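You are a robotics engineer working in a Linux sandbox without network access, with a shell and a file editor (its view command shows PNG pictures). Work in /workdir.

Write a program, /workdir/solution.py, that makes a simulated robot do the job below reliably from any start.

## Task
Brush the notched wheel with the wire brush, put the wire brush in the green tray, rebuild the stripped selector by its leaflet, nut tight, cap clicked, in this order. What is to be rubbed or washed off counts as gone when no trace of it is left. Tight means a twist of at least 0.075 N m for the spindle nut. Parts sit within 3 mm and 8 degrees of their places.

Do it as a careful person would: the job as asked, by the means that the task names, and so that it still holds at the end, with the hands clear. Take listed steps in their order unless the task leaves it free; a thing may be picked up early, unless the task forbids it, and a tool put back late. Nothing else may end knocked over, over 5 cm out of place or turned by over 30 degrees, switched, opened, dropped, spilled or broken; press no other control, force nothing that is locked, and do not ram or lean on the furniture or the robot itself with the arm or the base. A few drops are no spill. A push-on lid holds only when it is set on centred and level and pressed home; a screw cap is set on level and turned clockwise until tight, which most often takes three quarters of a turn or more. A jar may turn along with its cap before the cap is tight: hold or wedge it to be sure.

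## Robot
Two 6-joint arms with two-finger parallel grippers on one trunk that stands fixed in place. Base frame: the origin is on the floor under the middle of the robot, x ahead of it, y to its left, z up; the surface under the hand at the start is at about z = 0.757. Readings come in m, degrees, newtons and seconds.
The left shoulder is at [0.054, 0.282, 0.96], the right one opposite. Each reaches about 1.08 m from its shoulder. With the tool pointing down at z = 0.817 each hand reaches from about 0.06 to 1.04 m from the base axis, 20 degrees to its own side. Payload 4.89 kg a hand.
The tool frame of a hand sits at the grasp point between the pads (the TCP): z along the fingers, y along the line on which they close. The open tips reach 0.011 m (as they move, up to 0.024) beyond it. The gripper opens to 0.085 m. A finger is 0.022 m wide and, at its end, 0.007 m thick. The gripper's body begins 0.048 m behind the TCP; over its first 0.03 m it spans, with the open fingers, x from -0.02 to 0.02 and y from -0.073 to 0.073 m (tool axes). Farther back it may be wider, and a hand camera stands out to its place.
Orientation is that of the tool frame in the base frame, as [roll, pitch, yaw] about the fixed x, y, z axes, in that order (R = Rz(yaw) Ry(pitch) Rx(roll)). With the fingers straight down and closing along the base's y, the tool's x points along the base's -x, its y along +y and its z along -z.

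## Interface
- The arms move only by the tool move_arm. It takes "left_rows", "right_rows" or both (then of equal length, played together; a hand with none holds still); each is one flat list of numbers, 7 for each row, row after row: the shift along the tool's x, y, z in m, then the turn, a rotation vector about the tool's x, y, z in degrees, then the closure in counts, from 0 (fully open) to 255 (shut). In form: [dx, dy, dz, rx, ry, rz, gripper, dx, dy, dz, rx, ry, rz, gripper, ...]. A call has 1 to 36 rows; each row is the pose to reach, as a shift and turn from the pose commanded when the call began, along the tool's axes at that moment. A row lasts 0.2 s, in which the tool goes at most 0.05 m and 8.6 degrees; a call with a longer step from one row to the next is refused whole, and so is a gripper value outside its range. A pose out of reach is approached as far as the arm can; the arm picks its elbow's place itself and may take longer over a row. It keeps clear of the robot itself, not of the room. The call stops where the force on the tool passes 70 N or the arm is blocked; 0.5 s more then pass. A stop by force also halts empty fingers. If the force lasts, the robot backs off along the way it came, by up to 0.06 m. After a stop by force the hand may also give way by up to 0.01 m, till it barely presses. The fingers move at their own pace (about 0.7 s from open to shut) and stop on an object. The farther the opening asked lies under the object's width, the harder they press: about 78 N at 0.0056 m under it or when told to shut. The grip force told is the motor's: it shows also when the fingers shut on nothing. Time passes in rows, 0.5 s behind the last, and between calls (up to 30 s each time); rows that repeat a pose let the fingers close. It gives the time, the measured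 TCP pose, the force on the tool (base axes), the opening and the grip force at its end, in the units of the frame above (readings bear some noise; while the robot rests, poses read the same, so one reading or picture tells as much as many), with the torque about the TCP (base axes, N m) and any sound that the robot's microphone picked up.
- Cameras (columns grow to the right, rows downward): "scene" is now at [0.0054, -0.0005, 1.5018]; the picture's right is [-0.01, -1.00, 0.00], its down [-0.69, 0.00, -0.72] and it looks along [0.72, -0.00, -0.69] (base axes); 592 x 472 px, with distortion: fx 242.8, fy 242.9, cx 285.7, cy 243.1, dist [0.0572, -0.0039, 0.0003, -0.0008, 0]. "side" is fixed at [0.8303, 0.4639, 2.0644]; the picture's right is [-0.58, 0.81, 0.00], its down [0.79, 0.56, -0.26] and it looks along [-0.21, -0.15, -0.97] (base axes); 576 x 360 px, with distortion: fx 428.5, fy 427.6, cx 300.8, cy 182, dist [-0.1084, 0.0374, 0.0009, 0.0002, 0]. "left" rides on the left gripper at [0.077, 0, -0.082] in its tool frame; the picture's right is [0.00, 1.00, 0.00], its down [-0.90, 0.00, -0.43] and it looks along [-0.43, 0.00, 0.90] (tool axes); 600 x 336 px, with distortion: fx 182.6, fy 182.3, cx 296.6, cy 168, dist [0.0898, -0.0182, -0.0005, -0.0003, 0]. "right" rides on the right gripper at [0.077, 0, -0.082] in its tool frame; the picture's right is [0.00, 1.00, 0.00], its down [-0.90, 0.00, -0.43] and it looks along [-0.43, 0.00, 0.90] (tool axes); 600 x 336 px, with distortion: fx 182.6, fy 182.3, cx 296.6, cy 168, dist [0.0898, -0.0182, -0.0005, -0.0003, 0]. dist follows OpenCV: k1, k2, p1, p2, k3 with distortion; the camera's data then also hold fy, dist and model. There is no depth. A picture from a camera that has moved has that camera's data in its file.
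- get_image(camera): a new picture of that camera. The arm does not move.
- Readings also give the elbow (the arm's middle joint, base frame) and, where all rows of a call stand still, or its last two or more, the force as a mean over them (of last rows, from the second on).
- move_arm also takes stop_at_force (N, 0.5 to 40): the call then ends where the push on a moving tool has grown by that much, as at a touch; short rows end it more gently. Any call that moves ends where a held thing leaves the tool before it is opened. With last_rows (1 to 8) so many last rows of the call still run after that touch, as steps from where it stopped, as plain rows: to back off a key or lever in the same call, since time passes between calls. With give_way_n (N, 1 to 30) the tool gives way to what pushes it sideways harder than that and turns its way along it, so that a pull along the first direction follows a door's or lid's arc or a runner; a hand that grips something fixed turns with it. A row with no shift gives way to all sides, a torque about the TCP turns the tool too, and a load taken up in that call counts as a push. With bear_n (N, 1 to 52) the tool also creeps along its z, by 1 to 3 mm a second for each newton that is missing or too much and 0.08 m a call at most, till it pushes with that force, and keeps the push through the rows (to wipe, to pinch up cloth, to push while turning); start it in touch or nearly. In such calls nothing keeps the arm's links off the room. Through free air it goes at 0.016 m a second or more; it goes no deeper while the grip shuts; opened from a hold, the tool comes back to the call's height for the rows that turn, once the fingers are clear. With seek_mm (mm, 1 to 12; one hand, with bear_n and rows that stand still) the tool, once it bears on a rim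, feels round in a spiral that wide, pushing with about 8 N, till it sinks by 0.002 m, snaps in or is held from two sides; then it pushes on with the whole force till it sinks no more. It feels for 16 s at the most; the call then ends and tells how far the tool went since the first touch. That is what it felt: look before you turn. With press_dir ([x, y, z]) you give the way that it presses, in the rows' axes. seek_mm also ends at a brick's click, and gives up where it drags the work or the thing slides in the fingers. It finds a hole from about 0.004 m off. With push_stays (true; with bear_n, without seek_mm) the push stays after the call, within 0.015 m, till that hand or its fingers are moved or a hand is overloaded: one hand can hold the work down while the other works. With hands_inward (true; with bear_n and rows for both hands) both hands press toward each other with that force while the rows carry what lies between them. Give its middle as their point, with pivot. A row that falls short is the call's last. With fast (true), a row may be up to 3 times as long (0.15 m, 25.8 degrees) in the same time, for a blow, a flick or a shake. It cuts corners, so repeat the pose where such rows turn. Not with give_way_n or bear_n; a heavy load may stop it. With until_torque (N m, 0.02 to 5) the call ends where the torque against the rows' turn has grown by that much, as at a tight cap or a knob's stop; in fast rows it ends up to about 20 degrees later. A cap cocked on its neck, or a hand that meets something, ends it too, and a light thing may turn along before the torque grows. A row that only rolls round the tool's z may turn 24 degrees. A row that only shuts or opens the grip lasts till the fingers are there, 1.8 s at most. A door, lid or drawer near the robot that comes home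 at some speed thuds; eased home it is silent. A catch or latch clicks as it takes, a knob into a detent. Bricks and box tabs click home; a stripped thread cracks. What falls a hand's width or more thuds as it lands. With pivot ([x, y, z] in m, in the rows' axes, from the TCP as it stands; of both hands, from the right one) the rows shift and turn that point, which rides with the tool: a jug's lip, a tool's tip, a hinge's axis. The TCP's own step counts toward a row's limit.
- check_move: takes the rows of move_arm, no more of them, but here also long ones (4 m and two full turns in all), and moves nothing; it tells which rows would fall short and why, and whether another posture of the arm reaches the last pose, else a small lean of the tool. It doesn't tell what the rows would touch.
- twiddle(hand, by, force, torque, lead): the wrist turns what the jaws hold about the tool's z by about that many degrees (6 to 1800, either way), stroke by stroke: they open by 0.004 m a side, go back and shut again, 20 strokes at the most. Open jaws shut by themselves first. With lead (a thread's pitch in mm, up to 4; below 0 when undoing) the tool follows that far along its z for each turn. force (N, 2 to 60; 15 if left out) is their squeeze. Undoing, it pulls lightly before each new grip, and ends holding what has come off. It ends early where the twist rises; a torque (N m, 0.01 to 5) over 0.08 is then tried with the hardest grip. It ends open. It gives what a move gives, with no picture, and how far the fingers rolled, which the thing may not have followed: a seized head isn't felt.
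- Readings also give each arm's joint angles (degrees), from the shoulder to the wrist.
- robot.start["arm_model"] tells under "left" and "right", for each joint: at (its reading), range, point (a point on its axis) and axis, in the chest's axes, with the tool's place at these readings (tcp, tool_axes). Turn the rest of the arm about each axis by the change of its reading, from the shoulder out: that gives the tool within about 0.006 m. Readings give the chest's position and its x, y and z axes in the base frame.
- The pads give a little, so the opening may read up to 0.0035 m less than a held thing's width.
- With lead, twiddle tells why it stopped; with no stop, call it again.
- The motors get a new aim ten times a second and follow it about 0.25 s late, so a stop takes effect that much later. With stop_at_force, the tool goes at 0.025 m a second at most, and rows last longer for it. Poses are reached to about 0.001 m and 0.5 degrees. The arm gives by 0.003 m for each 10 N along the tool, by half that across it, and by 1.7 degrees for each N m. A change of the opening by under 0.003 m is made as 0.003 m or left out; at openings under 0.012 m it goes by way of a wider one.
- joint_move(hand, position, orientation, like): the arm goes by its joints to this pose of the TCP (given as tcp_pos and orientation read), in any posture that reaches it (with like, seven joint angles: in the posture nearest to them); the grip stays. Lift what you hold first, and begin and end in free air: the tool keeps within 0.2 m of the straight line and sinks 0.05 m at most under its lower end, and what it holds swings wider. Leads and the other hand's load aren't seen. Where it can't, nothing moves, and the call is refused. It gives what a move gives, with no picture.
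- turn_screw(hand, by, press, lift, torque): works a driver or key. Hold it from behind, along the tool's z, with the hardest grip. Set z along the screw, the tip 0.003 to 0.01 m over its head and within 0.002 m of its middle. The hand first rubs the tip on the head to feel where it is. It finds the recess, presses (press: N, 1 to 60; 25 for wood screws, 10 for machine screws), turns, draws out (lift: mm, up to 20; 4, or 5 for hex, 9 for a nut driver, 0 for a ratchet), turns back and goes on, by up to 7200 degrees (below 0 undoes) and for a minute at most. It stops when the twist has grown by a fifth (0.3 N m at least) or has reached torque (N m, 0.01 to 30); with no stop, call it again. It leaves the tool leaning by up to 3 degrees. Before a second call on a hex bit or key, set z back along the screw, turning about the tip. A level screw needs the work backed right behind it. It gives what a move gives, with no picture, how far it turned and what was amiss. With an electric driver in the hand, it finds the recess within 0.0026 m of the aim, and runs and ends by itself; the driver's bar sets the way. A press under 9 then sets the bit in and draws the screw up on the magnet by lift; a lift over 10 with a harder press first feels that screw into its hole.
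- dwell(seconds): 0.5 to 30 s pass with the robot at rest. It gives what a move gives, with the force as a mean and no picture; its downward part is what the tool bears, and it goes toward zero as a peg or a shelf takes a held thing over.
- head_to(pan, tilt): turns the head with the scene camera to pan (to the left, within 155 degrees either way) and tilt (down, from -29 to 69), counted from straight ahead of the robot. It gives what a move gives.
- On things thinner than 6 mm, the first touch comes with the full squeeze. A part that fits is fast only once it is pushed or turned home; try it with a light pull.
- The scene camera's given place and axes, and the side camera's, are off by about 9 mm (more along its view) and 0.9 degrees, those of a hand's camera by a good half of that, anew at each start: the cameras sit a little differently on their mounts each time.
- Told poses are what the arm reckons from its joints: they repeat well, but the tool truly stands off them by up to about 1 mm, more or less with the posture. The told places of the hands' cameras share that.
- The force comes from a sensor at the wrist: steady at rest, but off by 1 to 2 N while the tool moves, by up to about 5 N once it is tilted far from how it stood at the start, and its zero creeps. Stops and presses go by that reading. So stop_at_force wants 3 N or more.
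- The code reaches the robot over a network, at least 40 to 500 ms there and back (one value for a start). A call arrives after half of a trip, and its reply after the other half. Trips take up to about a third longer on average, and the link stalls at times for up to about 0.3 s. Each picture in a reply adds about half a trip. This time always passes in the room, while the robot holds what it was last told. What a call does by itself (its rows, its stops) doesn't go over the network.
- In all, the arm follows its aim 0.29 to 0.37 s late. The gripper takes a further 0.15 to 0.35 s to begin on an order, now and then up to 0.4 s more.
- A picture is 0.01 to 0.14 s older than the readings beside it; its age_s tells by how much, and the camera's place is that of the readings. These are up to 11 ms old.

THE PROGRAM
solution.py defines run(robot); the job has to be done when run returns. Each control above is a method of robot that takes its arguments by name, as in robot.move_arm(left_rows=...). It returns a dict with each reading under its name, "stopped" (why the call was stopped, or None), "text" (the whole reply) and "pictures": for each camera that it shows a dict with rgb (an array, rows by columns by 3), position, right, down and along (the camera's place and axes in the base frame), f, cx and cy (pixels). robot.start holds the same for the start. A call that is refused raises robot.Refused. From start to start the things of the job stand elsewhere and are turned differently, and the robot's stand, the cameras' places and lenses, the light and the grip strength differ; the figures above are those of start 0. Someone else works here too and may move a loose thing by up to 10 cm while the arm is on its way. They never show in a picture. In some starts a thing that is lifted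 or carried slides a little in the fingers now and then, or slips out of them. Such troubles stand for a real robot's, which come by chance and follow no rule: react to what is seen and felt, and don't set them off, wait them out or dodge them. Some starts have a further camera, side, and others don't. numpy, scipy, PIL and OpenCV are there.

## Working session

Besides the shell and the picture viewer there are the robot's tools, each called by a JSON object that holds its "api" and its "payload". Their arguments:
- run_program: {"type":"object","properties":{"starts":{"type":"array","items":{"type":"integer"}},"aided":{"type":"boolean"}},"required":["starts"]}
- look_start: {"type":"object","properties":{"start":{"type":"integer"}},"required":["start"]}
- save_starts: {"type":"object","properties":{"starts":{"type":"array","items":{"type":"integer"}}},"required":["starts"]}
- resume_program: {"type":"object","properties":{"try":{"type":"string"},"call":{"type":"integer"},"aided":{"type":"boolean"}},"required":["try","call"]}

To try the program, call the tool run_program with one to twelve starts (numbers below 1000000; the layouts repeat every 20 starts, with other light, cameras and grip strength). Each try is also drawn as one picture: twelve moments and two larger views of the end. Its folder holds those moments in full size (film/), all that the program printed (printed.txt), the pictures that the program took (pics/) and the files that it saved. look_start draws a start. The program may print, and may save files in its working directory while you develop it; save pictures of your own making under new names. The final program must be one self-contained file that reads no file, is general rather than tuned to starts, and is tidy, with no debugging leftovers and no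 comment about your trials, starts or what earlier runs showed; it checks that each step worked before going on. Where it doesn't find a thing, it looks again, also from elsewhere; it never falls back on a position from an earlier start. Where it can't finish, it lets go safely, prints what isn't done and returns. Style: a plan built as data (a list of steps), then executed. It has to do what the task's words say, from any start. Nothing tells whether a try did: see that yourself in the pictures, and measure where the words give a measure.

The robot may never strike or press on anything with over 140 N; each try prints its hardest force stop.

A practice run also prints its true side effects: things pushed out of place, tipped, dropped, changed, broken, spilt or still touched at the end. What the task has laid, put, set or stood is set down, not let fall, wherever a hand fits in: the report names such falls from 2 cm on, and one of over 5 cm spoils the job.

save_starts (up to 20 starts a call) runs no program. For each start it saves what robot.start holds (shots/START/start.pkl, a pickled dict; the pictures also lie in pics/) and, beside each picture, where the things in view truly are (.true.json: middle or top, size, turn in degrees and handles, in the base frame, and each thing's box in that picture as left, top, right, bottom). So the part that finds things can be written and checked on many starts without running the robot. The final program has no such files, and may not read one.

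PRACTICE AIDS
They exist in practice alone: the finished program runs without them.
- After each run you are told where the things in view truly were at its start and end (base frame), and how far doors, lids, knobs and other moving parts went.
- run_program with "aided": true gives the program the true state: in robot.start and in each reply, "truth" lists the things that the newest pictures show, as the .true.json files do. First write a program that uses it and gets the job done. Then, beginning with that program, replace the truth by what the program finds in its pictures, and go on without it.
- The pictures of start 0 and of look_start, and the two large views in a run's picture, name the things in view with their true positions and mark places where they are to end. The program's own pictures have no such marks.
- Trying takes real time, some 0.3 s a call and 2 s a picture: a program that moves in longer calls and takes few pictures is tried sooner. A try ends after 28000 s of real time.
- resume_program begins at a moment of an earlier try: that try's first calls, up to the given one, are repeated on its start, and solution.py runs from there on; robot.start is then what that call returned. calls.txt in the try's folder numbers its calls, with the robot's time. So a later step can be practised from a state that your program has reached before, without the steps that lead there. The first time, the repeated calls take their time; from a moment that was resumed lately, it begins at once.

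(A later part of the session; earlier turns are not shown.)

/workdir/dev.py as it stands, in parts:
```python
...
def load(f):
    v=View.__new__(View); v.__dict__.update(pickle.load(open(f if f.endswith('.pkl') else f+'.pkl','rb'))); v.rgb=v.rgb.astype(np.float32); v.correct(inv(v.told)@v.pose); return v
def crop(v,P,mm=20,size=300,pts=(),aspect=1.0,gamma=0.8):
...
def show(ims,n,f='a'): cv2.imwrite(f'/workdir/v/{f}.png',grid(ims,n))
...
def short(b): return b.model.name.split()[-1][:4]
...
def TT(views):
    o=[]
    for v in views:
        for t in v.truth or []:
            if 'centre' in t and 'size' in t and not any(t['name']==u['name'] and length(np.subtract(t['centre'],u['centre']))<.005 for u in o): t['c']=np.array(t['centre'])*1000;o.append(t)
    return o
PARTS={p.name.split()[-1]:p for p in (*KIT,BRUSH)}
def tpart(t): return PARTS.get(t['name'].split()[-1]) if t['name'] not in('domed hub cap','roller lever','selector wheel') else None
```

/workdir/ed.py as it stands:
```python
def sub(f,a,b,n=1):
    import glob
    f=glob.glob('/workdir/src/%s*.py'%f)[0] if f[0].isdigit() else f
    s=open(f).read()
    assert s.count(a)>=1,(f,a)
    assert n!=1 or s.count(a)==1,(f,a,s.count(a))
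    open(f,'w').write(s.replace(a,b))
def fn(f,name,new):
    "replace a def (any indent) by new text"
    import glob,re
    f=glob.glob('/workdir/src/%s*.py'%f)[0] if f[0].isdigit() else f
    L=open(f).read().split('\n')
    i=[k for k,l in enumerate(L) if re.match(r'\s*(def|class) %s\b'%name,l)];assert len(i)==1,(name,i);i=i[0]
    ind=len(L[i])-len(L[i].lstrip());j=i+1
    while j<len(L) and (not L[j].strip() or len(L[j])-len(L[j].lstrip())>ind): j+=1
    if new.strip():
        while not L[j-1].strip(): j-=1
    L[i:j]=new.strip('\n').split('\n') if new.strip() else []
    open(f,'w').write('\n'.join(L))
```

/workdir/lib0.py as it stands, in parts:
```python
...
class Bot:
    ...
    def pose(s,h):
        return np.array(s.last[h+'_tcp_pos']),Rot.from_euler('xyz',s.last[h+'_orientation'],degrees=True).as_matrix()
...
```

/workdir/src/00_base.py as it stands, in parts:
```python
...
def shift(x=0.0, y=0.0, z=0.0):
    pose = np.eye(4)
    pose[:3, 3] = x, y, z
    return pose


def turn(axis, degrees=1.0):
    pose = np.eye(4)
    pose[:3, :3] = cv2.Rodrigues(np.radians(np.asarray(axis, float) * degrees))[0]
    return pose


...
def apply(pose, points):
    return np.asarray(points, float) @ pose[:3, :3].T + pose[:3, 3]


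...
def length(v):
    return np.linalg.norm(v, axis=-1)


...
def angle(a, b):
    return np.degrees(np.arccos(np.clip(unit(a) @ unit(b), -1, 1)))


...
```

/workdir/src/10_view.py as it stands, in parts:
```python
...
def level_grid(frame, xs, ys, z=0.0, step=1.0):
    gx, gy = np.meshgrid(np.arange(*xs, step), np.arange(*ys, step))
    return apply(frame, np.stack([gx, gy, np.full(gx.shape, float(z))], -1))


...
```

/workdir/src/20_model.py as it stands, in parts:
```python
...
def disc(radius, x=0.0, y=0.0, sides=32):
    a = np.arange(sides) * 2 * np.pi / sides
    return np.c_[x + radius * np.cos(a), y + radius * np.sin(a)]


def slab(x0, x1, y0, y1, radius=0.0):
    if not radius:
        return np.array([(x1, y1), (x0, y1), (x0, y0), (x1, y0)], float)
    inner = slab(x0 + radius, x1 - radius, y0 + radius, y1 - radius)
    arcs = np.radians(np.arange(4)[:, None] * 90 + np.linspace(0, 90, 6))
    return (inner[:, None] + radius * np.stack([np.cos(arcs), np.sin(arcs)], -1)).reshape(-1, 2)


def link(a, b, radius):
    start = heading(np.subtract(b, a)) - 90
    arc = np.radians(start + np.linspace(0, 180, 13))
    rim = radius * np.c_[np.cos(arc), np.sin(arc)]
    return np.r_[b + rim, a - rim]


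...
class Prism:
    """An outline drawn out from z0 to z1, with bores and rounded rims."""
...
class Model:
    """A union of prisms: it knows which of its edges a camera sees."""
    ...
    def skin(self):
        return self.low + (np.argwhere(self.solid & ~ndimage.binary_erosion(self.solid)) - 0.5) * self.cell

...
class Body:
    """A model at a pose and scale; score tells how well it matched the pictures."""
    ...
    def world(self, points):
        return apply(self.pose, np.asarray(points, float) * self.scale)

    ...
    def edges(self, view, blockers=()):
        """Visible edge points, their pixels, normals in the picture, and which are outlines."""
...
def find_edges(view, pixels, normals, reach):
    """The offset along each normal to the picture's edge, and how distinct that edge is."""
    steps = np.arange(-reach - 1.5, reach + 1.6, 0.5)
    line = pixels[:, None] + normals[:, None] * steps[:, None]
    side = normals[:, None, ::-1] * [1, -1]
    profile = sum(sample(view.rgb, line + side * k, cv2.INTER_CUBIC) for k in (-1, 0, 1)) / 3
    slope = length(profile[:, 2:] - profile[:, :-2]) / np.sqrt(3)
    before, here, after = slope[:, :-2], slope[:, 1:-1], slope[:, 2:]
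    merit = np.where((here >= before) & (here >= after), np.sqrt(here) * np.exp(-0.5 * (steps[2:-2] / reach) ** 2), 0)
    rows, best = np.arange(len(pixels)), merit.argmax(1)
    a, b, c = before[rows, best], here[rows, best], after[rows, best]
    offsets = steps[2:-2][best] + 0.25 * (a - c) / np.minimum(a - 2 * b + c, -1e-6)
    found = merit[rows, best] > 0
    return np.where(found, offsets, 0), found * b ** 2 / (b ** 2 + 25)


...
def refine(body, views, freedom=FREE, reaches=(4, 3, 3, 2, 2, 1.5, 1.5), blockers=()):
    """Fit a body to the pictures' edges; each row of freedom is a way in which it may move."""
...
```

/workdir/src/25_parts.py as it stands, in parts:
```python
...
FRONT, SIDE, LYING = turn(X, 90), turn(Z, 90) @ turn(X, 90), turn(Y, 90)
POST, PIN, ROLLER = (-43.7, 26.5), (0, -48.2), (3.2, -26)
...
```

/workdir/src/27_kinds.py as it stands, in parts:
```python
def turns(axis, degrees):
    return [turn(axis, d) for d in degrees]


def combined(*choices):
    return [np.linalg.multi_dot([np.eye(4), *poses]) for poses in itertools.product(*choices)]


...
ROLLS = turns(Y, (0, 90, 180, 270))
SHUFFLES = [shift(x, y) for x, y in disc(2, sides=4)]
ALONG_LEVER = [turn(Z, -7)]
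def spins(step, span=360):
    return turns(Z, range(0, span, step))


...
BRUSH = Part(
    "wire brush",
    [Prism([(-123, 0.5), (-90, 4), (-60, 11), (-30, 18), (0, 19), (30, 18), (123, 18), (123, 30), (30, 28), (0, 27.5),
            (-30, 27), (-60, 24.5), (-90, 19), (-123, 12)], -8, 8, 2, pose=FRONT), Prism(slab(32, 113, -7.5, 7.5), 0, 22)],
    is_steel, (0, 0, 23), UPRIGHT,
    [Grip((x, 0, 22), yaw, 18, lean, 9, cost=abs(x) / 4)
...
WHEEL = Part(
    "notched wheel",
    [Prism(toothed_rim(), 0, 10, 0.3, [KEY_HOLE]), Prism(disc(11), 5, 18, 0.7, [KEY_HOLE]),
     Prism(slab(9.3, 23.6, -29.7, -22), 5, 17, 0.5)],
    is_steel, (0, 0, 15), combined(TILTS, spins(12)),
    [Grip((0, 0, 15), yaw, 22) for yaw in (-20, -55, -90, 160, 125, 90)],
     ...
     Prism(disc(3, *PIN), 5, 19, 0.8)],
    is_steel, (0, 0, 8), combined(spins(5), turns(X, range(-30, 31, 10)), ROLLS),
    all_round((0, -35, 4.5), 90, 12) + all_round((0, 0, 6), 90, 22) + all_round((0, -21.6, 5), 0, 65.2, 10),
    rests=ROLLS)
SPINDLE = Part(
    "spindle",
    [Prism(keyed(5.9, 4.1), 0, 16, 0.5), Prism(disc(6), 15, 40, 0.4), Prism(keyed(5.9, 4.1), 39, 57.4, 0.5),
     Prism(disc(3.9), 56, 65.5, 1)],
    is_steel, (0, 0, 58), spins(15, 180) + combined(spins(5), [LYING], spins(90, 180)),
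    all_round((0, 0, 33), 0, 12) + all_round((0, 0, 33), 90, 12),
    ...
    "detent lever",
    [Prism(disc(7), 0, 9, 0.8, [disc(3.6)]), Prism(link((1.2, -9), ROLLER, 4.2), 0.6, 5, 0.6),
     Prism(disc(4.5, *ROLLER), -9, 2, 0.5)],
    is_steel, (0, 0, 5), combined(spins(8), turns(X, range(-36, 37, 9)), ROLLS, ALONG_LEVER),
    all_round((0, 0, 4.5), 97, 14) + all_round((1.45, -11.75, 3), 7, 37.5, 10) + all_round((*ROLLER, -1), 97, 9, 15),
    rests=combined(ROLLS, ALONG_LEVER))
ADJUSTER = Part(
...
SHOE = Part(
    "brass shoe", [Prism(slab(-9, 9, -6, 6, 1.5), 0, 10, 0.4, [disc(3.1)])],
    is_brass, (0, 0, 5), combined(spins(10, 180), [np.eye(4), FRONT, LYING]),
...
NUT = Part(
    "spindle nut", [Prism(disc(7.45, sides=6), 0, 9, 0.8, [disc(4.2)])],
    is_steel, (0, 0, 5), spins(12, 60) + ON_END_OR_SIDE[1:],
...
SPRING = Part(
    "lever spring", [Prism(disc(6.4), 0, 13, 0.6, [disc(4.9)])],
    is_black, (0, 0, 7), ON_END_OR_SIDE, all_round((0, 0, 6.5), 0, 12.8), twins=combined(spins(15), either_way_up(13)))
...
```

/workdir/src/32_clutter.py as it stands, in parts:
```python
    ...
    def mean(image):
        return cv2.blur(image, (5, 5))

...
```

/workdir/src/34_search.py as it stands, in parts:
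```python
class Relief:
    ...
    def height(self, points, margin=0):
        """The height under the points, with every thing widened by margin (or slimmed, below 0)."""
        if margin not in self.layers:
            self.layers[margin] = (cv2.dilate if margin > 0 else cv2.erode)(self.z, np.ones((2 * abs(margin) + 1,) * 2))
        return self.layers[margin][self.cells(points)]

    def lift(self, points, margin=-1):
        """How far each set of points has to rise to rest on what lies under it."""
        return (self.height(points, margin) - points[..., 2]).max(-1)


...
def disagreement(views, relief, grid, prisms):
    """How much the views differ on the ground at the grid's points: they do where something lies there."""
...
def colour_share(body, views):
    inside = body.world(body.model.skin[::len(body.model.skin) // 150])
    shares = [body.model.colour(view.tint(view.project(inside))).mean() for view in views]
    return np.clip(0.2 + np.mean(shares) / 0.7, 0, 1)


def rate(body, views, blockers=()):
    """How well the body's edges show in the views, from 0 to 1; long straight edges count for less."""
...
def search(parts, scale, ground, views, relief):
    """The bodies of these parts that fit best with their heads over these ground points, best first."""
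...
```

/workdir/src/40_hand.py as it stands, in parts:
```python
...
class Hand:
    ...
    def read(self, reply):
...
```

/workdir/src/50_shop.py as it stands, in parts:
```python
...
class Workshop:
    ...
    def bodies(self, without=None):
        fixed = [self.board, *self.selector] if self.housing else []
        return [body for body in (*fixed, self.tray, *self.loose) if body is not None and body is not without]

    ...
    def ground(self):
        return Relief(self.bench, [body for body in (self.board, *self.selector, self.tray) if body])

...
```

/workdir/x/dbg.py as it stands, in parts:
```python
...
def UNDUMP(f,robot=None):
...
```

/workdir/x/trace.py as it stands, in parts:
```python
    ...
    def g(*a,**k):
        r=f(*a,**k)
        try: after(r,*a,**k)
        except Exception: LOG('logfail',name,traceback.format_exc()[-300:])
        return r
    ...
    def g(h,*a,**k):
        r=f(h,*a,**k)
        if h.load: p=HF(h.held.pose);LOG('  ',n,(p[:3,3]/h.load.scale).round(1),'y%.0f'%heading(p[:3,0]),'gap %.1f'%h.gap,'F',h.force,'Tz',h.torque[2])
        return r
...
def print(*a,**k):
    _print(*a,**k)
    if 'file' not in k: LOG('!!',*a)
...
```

```bash
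cd /workdir && cat > vs.py <<'E'
exec(open('dev.py').read())
ims=[]
for a in sys.argv[1:]:
    r,s,n,*p=a.split(':')
    d=UNDUMP('runs/%s_start%s/s%04d.p'%(r,s,int(n)));shop=d['shop'];vs=d['views'];g=shop.ground()
    b=search([PARTS[p[0]]] if p else d['parts'],shop.scale,d['ground'],vs,g)[0]
    t=min((t for t in TT(vs) if tpart(t) is b.model),key=lambda t:length(t['c']-b.middle))
    print(a,b.model.name,'L%.2f rate %.2f col %.2f lift %.1f'%(b.likeness,rate(b,vs),colour_share(b,vs),g.lift(b.world(b.model.skin[::20]))),(b.middle-t['c']).round(1),'tilt',round(angle(b.pose[:3,2],Z)),t['tilt'],[round(length(v.eye-b.middle)) for v in vs])
    ims+=[crop(v,t['c'],b.model.radius*1.3,170,pts) for v in vs for pts in([],[b.edges(v)[0][::2]])]
show(ims,8)
E
python3 vs.py 025:19:147:arm 025:3:169:arm 025:8:$(grep 'search arm L0.81' runs/025_start8/log.txt | cut -c2-4):arm 025:3:$(grep 'search spring L0.76' runs/025_start3/log.txt | cut -c2-4):spring 025:10:157:spring 025:16:$(grep 'search nut L1.00' runs/025_start16/log.txt | cut -c2-4):nut
```

```text
025:19:147:arm shift arm L0.68 rate 0.18 col 1.00 lift 0.3 [-1.3  0.4  1.6] tilt 10 23 [128, 137, 134, 127]
025:3:169:arm shift arm L0.80 rate 0.21 col 1.00 lift 0.8 [ 4.5  0.3 -2.8] tilt 93 27 [132, 142, 132, 127]
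025:8:122:arm shift arm L0.81 rate 0.22 col 1.00 lift 0.5 [ 0.2 -0.1 -0.3] tilt 11 27 [146, 151, 134, 123]
025:3:186:spring lever spring L0.76 rate 0.30 col 1.00 lift 0.1 [ 0.2  1.  -0.7] tilt 2 0 [164, 161, 143, 131]
025:10:157:spring lever spring L1.18 rate 0.41 col 1.00 lift 1.6 [-1.   0.1 -2.6] tilt 3 0 [121, 121, 133, 115]
025:16:161:nut spindle nut L1.00 rate 0.40 col 1.00 lift 0.0 [-0.3  0.2  0. ] tilt 2 0 [117, 215, 196, 120]
```

View /workdir/v/a.png

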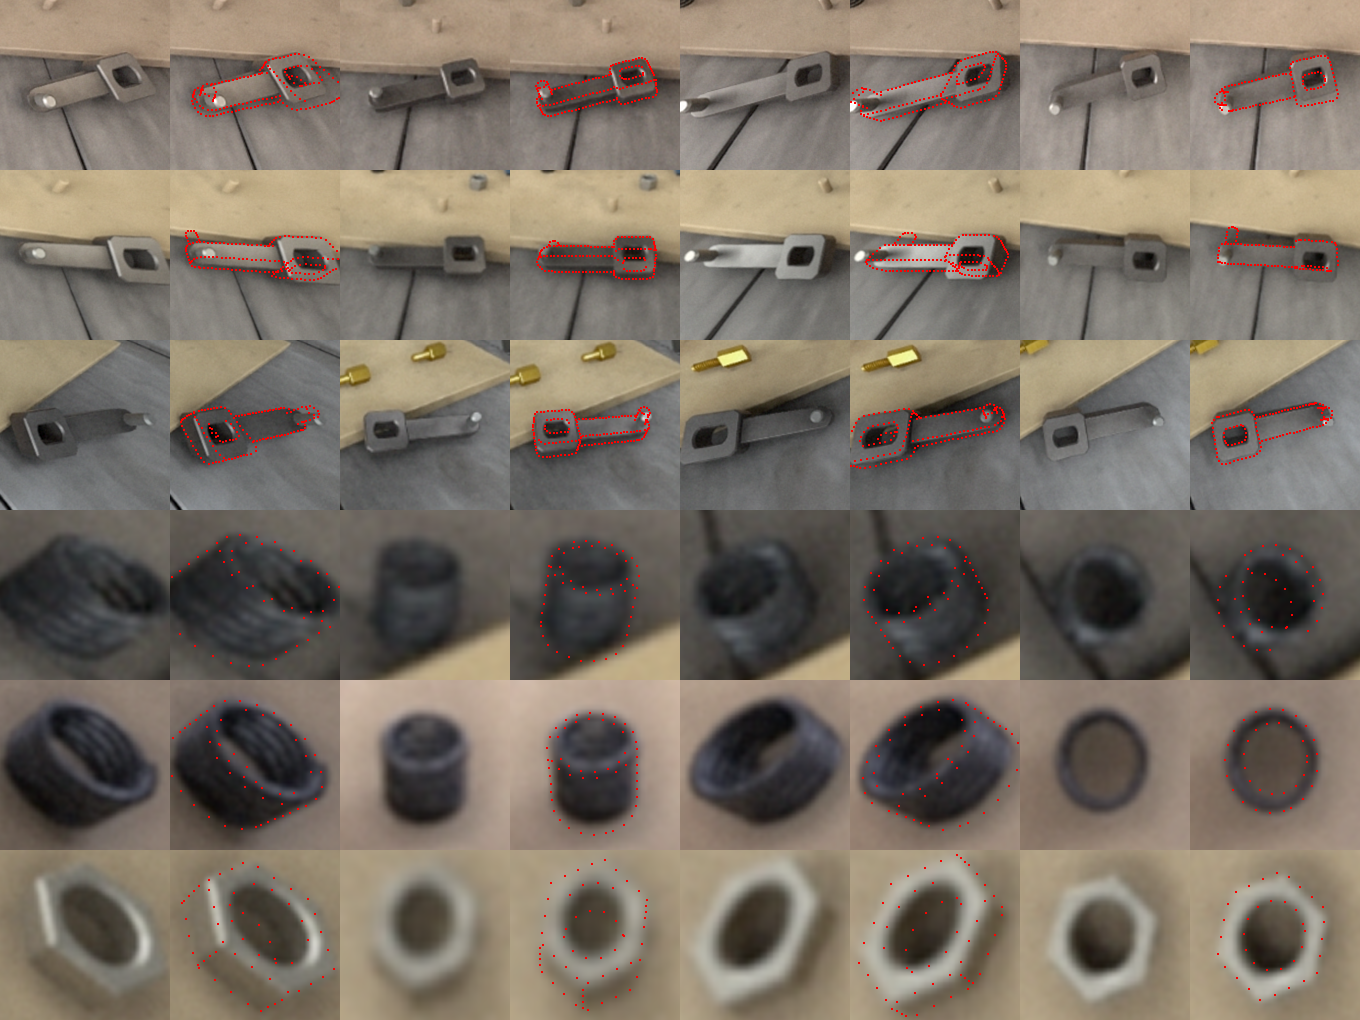

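```bash
cd /workdir && cat > t.py <<'E'
from ed import *
sub('27',"combined(spins(5), turns(X, range(-30, 31, 10)), ROLLS),","combined(spins(5), turns(X, range(-30, 31, 10)), ROLLS + turns(Y, (-22, 22))),")
sub('27',"    rests=ROLLS)","    rests=ROLLS, near_misses=SHUFFLES + turns(Y, (-12, 12)))")
sub('27',"turns(X, range(-36, 37, 9)), ROLLS, ALONG_LEVER)","turns(X, range(-36, 37, 9)), turns(Y, range(0, 360, 30)), ALONG_LEVER)")
sub('27',"    rests=combined(ROLLS, ALONG_LEVER))","    rests=combined([turn(X, -18), *ROLLS[1:]], ALONG_LEVER), near_misses=SHUFFLES + turns(Y, (-15, 15)))")
sub('20',"found * b ** 2 / (b ** 2 + 25)","found * b ** 2 / (b ** 2 + (2 + 0.02 * profile.mean((1, 2))) ** 2)")
E
python3 t.py; cat > t2.py <<'E'
exec(open('dev.py').read())
data=[]
for R in sorted(glob.glob('runs/025*'))+['runs/024_start5']:
    o=[]
    for f in sorted(glob.glob(R+'/s0*.p')):
        if '024' in R and int(f[-6:-2]) not in(731,807,898): continue
        d=UNDUMP(f);T=[t for t in TT(d['views']) if tpart(t)];g=d['ground'];shop=d['shop'];gr=None
        for t in T:
            if length((g-t['c'])[:,:2]).min()<8 and tpart(t) not in (WHEEL,BRUSH,SPINDLE):
                gr=gr or shop.ground();p=tpart(t);t0=time.time()
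                b=search([p],shop.scale,g[length((g-t['c'])[:,:2])<p.radius+3],d['views'],gr)[0]
                o.append('%s %.2f e%.1f t%d/%d'%(short(b),b.likeness,length(b.middle-t['c']),angle(b.pose[:3,2],Z),t['tilt'])+(' %ds'%(time.time()-t0) if time.time()-t0>3 else ''))
                data.append((f,p.name,b.pose,b.scale))
    print(R,', '.join(o),flush=True)
pickle.dump(data,open('fits.p','wb'))
E
python3 t2.py
```

```text
runs/025_start10 arm 1.68 e1.9 t1/0 7s, adju 1.32 e1.3 t2/90, adju 1.34 e1.5 t1/90, spri 1.22 e1.5 t0/0, shoe 1.44 e0.6 t0/0, cap 1.65 e0.5 t2/0, leve 1.26 e0.6 t16/18 5s, nut 1.05 e0.7 t2/0
runs/025_start16 adju 1.64 e0.3 t1/90, adju 0.52 e1.5 t2/90, arm 1.87 e1.0 t1/0 6s, leve 1.34 e1.1 t17/18 3s, nut 1.02 e0.3 t2/0, cap 1.67 e1.0 t1/0, spri 1.28 e1.0 t0/0, shoe 1.29 e0.7 t89/90
runs/025_start17 adju 1.47 e0.5 t1/90, adju 1.10 e0.5 t1/90, leve 1.38 e0.3 t17/18 5s, nut 1.31 e0.8 t1/0, cap 1.77 e0.9 t1/0, arm 1.62 e0.6 t0/0 6s, spri 1.26 e0.7 t0/0, shoe 1.34 e1.0 t89/90
runs/025_start19 adju 1.33 e0.5 t2/90, adju 1.45 e1.0 t2/90, arm 1.52 e1.0 t23/23 6s, nut 1.21 e1.1 t0/0, spri 1.29 e0.9 t0/0, shoe 1.71 e0.9 t0/0, leve 1.07 e0.9 t92/90 4s, cap 1.57 e1.7 t1/0
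runs/025_start3 adju 1.49 e1.4 t0/90, adju 1.42 e1.2 t0/90, shoe 1.56 e0.7 t0/0, nut 1.27 e0.8 t0/0, arm 1.52 e0.7 t27/27 5s, cap 1.56 e0.9 t2/0, spri 0.87 e1.2 t1/0, leve 1.37 e0.4 t167/168 3s
runs/025_start8 adju 1.66 e1.0 t0/90, arm 1.79 e1.1 t27/27 5s, adju 1.53 e0.2 t0/90, leve 1.64 e0.9 t1/0 4s, nut 1.36 e0.5 t1/0, spri 1.33 e1.4 t1/0, cap 1.62 e1.0 t0/0, shoe 1.75 e0.4 t0/0
runs/024_start5 leve 0.85 e0.9 t90/90 3s, leve 0.91 e1.0 t92/90 4s, leve 0.83 e0.8 t91/90 3s
```

```bash
cd /workdir && cat > tune.py <<'E'
exec(open('dev.py').read())
data=pickle.load(open('fits.p','rb'))
M={'detent lever':(lambda r,h,f,b,lw,z0,z1,lf,rr,rz,rx,ry,h0:[Prism(disc(r),h0,h,f,[disc(b)]),Prism(link((1.2,-9),(rx,ry),lw),z0,z1,lf),Prism(disc(rr,rx,ry),rz,2,.5)],[7,9,.8,3.6,4.2,.6,5,.6,4.5,-9,3.2,-26,0]),
'lever spring':(lambda r,h,f,b:[Prism(disc(r),0,h,f,[disc(b)])],[6.4,13,.6,4.9]),
'spindle nut':(lambda r,h,f,b:[Prism(disc(r,sides=6),0,h,f,[disc(b)])],[7.45,9,.8,4.2]),
'pivot cap':(lambda r,h,f:[Prism(disc(r),0,h,f)],[6.95,10,1.4]),
'brass shoe':(lambda x,y,c,h,f,b:[Prism(slab(-x,x,-y,y,c),0,h,f,[disc(b)])],[9,6,1.5,10,.4,3.1]),
'cable adjuster':(lambda r,h,f,s,l,f2:[Prism(disc(r,sides=6),0,h,f,pose=LYING@turn(Z,90)),Prism(disc(s),l,2,f2,pose=LYING)],[6.35,14,.3,2.85,-14,1.5])}
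for nm in sys.argv[1:]:
    name=PARTS[nm].name;mk,x=M[name];x=np.array(x,float)
    D=[(UNDUMP(f)['views'],p,s) for f,n,p,s in data if n==name][:9]
    def ev(x,keep=False):
        m=Model(mk(*x));r=[]
        for i,(vs,p,s) in enumerate(D):
            b=refine(Body(m,p,s),vs,np.diag([3,3,3,5,5,10,0]),(1.5,1.5));r.append(rate(b,vs))
            if keep: D[i]=vs,b.pose,s
        return np.mean(r)
    best=b0=ev(x,True)
    for step in (.4,.4,.2):
        for i in range(len(x)):
            for sg in(-1,1):
                y=x.copy();y[i]+=sg*step
                if x[i]>0>=y[i]: continue
                e=ev(y)
                if e>best+.001: x=y;best=ev(x,True);break
    print(name,'%.3f -> %.3f'%(b0,best),x,flush=True)
E
(python3 tune.py lever cap shoe > /tmp/a.txt &) ; python3 tune.py spring nut adjuster; sleep 45; cat /tmp/a.txt
```

```text
lever spring 0.473 -> 0.543 [ 6.4 12.2  1.2  5.5]
spindle nut 0.483 -> 0.491 [7.45 8.8  0.4  4.2 ]
cable adjuster 0.474 -> 0.488 [  6.35  13.8    0.7    2.85 -13.6    1.5 ]
detent lever 0.360 -> 0.395 [  7.    8.6   0.8   3.6   4.2   0.2   4.2   1.    4.5  -8.8   3.6 -26.    0. ]
pivot cap 0.660 -> 0.671 [ 6.95 10.4   1.4 ]
brass shoe 0.555 -> 0.605 [ 9.   6.   1.9 10.4  0.2  3.1]
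```

```bash
cd /workdir && cat > t.py <<'E'
from ed import *
sub('27',"Prism(disc(6.4), 0, 13, 0.6, [disc(4.9)])","Prism(disc(6.4), 0.2, 12.8, 1, [disc(5.4)])")
sub('27',"Prism(link((1.2, -9), ROLLER, 4.2), 0.6, 5, 0.6)","Prism(link((1.2, -9), ROLLER, 4.2), 0.3, 4.3, 1)")
sub('27',"0, 9, 0.8, [disc(4.2)]","0, 9, 0.5, [disc(4.2)]")
sub('27',"slab(-9, 9, -6, 6, 1.5), 0, 10, 0.4","slab(-9, 9, -6, 6, 1.9), 0, 10, 0.2")
E
python3 t.py; cat > t2.py <<'E'
exec(open('dev.py').read())
for R in sorted(glob.glob('runs/025*'))+['runs/024_start5']:
    L={int(l[1:].split('|')[0]):l for l in open(R+'/log.txt') if ' search ' in l};o=[[],[]]
    for f in sorted(glob.glob(R+'/s0*.p'))[:17]:
        n=int(f[-6:-2]);d=UNDUMP(f);T=[t for t in TT(d['views']) if tpart(t)];g=d['ground'];shop=d['shop']
        m=re.search(r'search (\w+) L([\d.]+) \[(.*?)\]',L[n]);p=apply(shop.housing.pose,np.array(m[3].split(),float))
        gr=shop.ground();r=length(g-g.mean(0)).max()+24;G=level_grid(shift(*g.mean(0)),(-r,r),(-r,r),0,2);G[...,2]=gr.height(G)
        hulls=[hull for body in shop.bodies() for hull in body.hulls][1:]
        me=ndimage.median_filter(disagreement(d['views'],gr,G,hulls),7)
        tr=any(length(t['c']-p)<6 for t in T)
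        o[tr].append('%s %.2f/%d'%(m[1][:2],float(m[2]),1000*me[length((G-p)[...,:2])<8].max(initial=0)))
    print(R[5:],', '.join(o[1]),'\n   false',', '.join(o[0]))
E
python3 t2.py
```

```text
025_start10 ar 1.54/126, ad 1.25/169, ad 1.28/172, wh 1.42/108, sp 1.18/217, sh 1.39/202, ca 1.61/144, le 1.19/107, nu 1.02/159 
   false le 0.36/34, le 0.26/7, ca 0.14/15, ca 0.11/10, nu 0.55/35, nu 0.41/6, sp 0.31/25, sp 0.30/219
025_start16 ad 1.53/177, wh 1.92/261, ar 1.77/128, le 1.27/135, nu 1.00/83, ca 1.64/130, sp 1.23/215, sh 1.16/155 
   false ar 0.65/37, ca 0.45/52, sp 0.15/18, ca 0.40/86, ca 0.09/6, nu 0.21/48, sp 0.31/0, nu 0.63/12
025_start17 ad 1.38/111, ad 1.05/145, le 1.30/242, nu 1.27/155, ca 1.74/138, ar 1.56/91, sp 1.22/227, sh 1.18/222, wh 1.57/239 
   false le 0.40/147, sp 0.12/18, sp 0.54/47, ca 0.54/0, sp 0.07/12
025_start19 ad 1.26/145, ad 1.41/136, wh 1.79/251, ar 0.68/125, nu 1.15/191, sh 1.64/156, le 1.01/166, ca 1.54/121 
   false ar 0.68/47, le 0.21/22, ar 0.36/36, le 0.20/16, ar 0.63/36, ca 0.14/1, le 0.38/90
025_start3 ad 1.43/171, ad 1.36/152, wh 1.57/230, sh 1.51/163, nu 1.26/151, ar 0.80/238, ca 1.52/168, sp 0.76/108, le 1.29/124 
   false le 0.41/54, ar 0.46/14, ar 0.36/0, ca 0.19/17, ar 0.68/84, ar 0.44/37, ar 0.57/4
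025_start8 ad 1.56/218, ar 0.81/183, ad 1.46/129, wh 1.85/275, le 1.58/190, nu 1.32/162, sp 1.33/207, ca 1.60/169, sh 1.67/182 
   false ar 0.52/63, ar 0.52/62, ar 0.62/25, ar 0.25/12
024_start5 le 0.75/100, le 0.79/101, le 0.68/84, le 0.77/102, le 0.78/94 
   false le 0.47/9, le 0.22/20, sp 0.45/31, le 0.45/41, le 0.27/6, le 0.21/21, le 0.52/74, le 0.52/23, le 0.49/10, ca 0.63/36, le 0.44/34, le 0.45/94
```

```bash
cd /workdir && ls && wc -l src/* && cat cfg.json && cat build.sh
```

```text
__pycache__
build.sh
cfg.json
dev.py
ed.py
ev.py
fake.py
fits.p
geo.py
leaf.py
lg
lib0.py
mont.py
pics
runs
sh.py
shapefit.py
shots
solution.py
src
start0
t.py
t2.py
tab.py
tune.py
v
vs.py
x
   95 src/00_base.py
  205 src/10_view.py
  273 src/20_model.py
   27 src/25_parts.py
  160 src/27_kinds.py
   36 src/30_find.py
   48 src/32_clutter.py
  210 src/34_search.py
  220 src/40_hand.py
  144 src/50_shop.py
  176 src/55_survey.py
  136 src/60_handle.py
  107 src/70_brush.py
  179 src/80_fit.py
   71 src/90_plan.py
 2087 total
{"last":2}
#!/bin/sh
cat src/*.py $@ > solution.py; python3 -m py_compile solution.py
```

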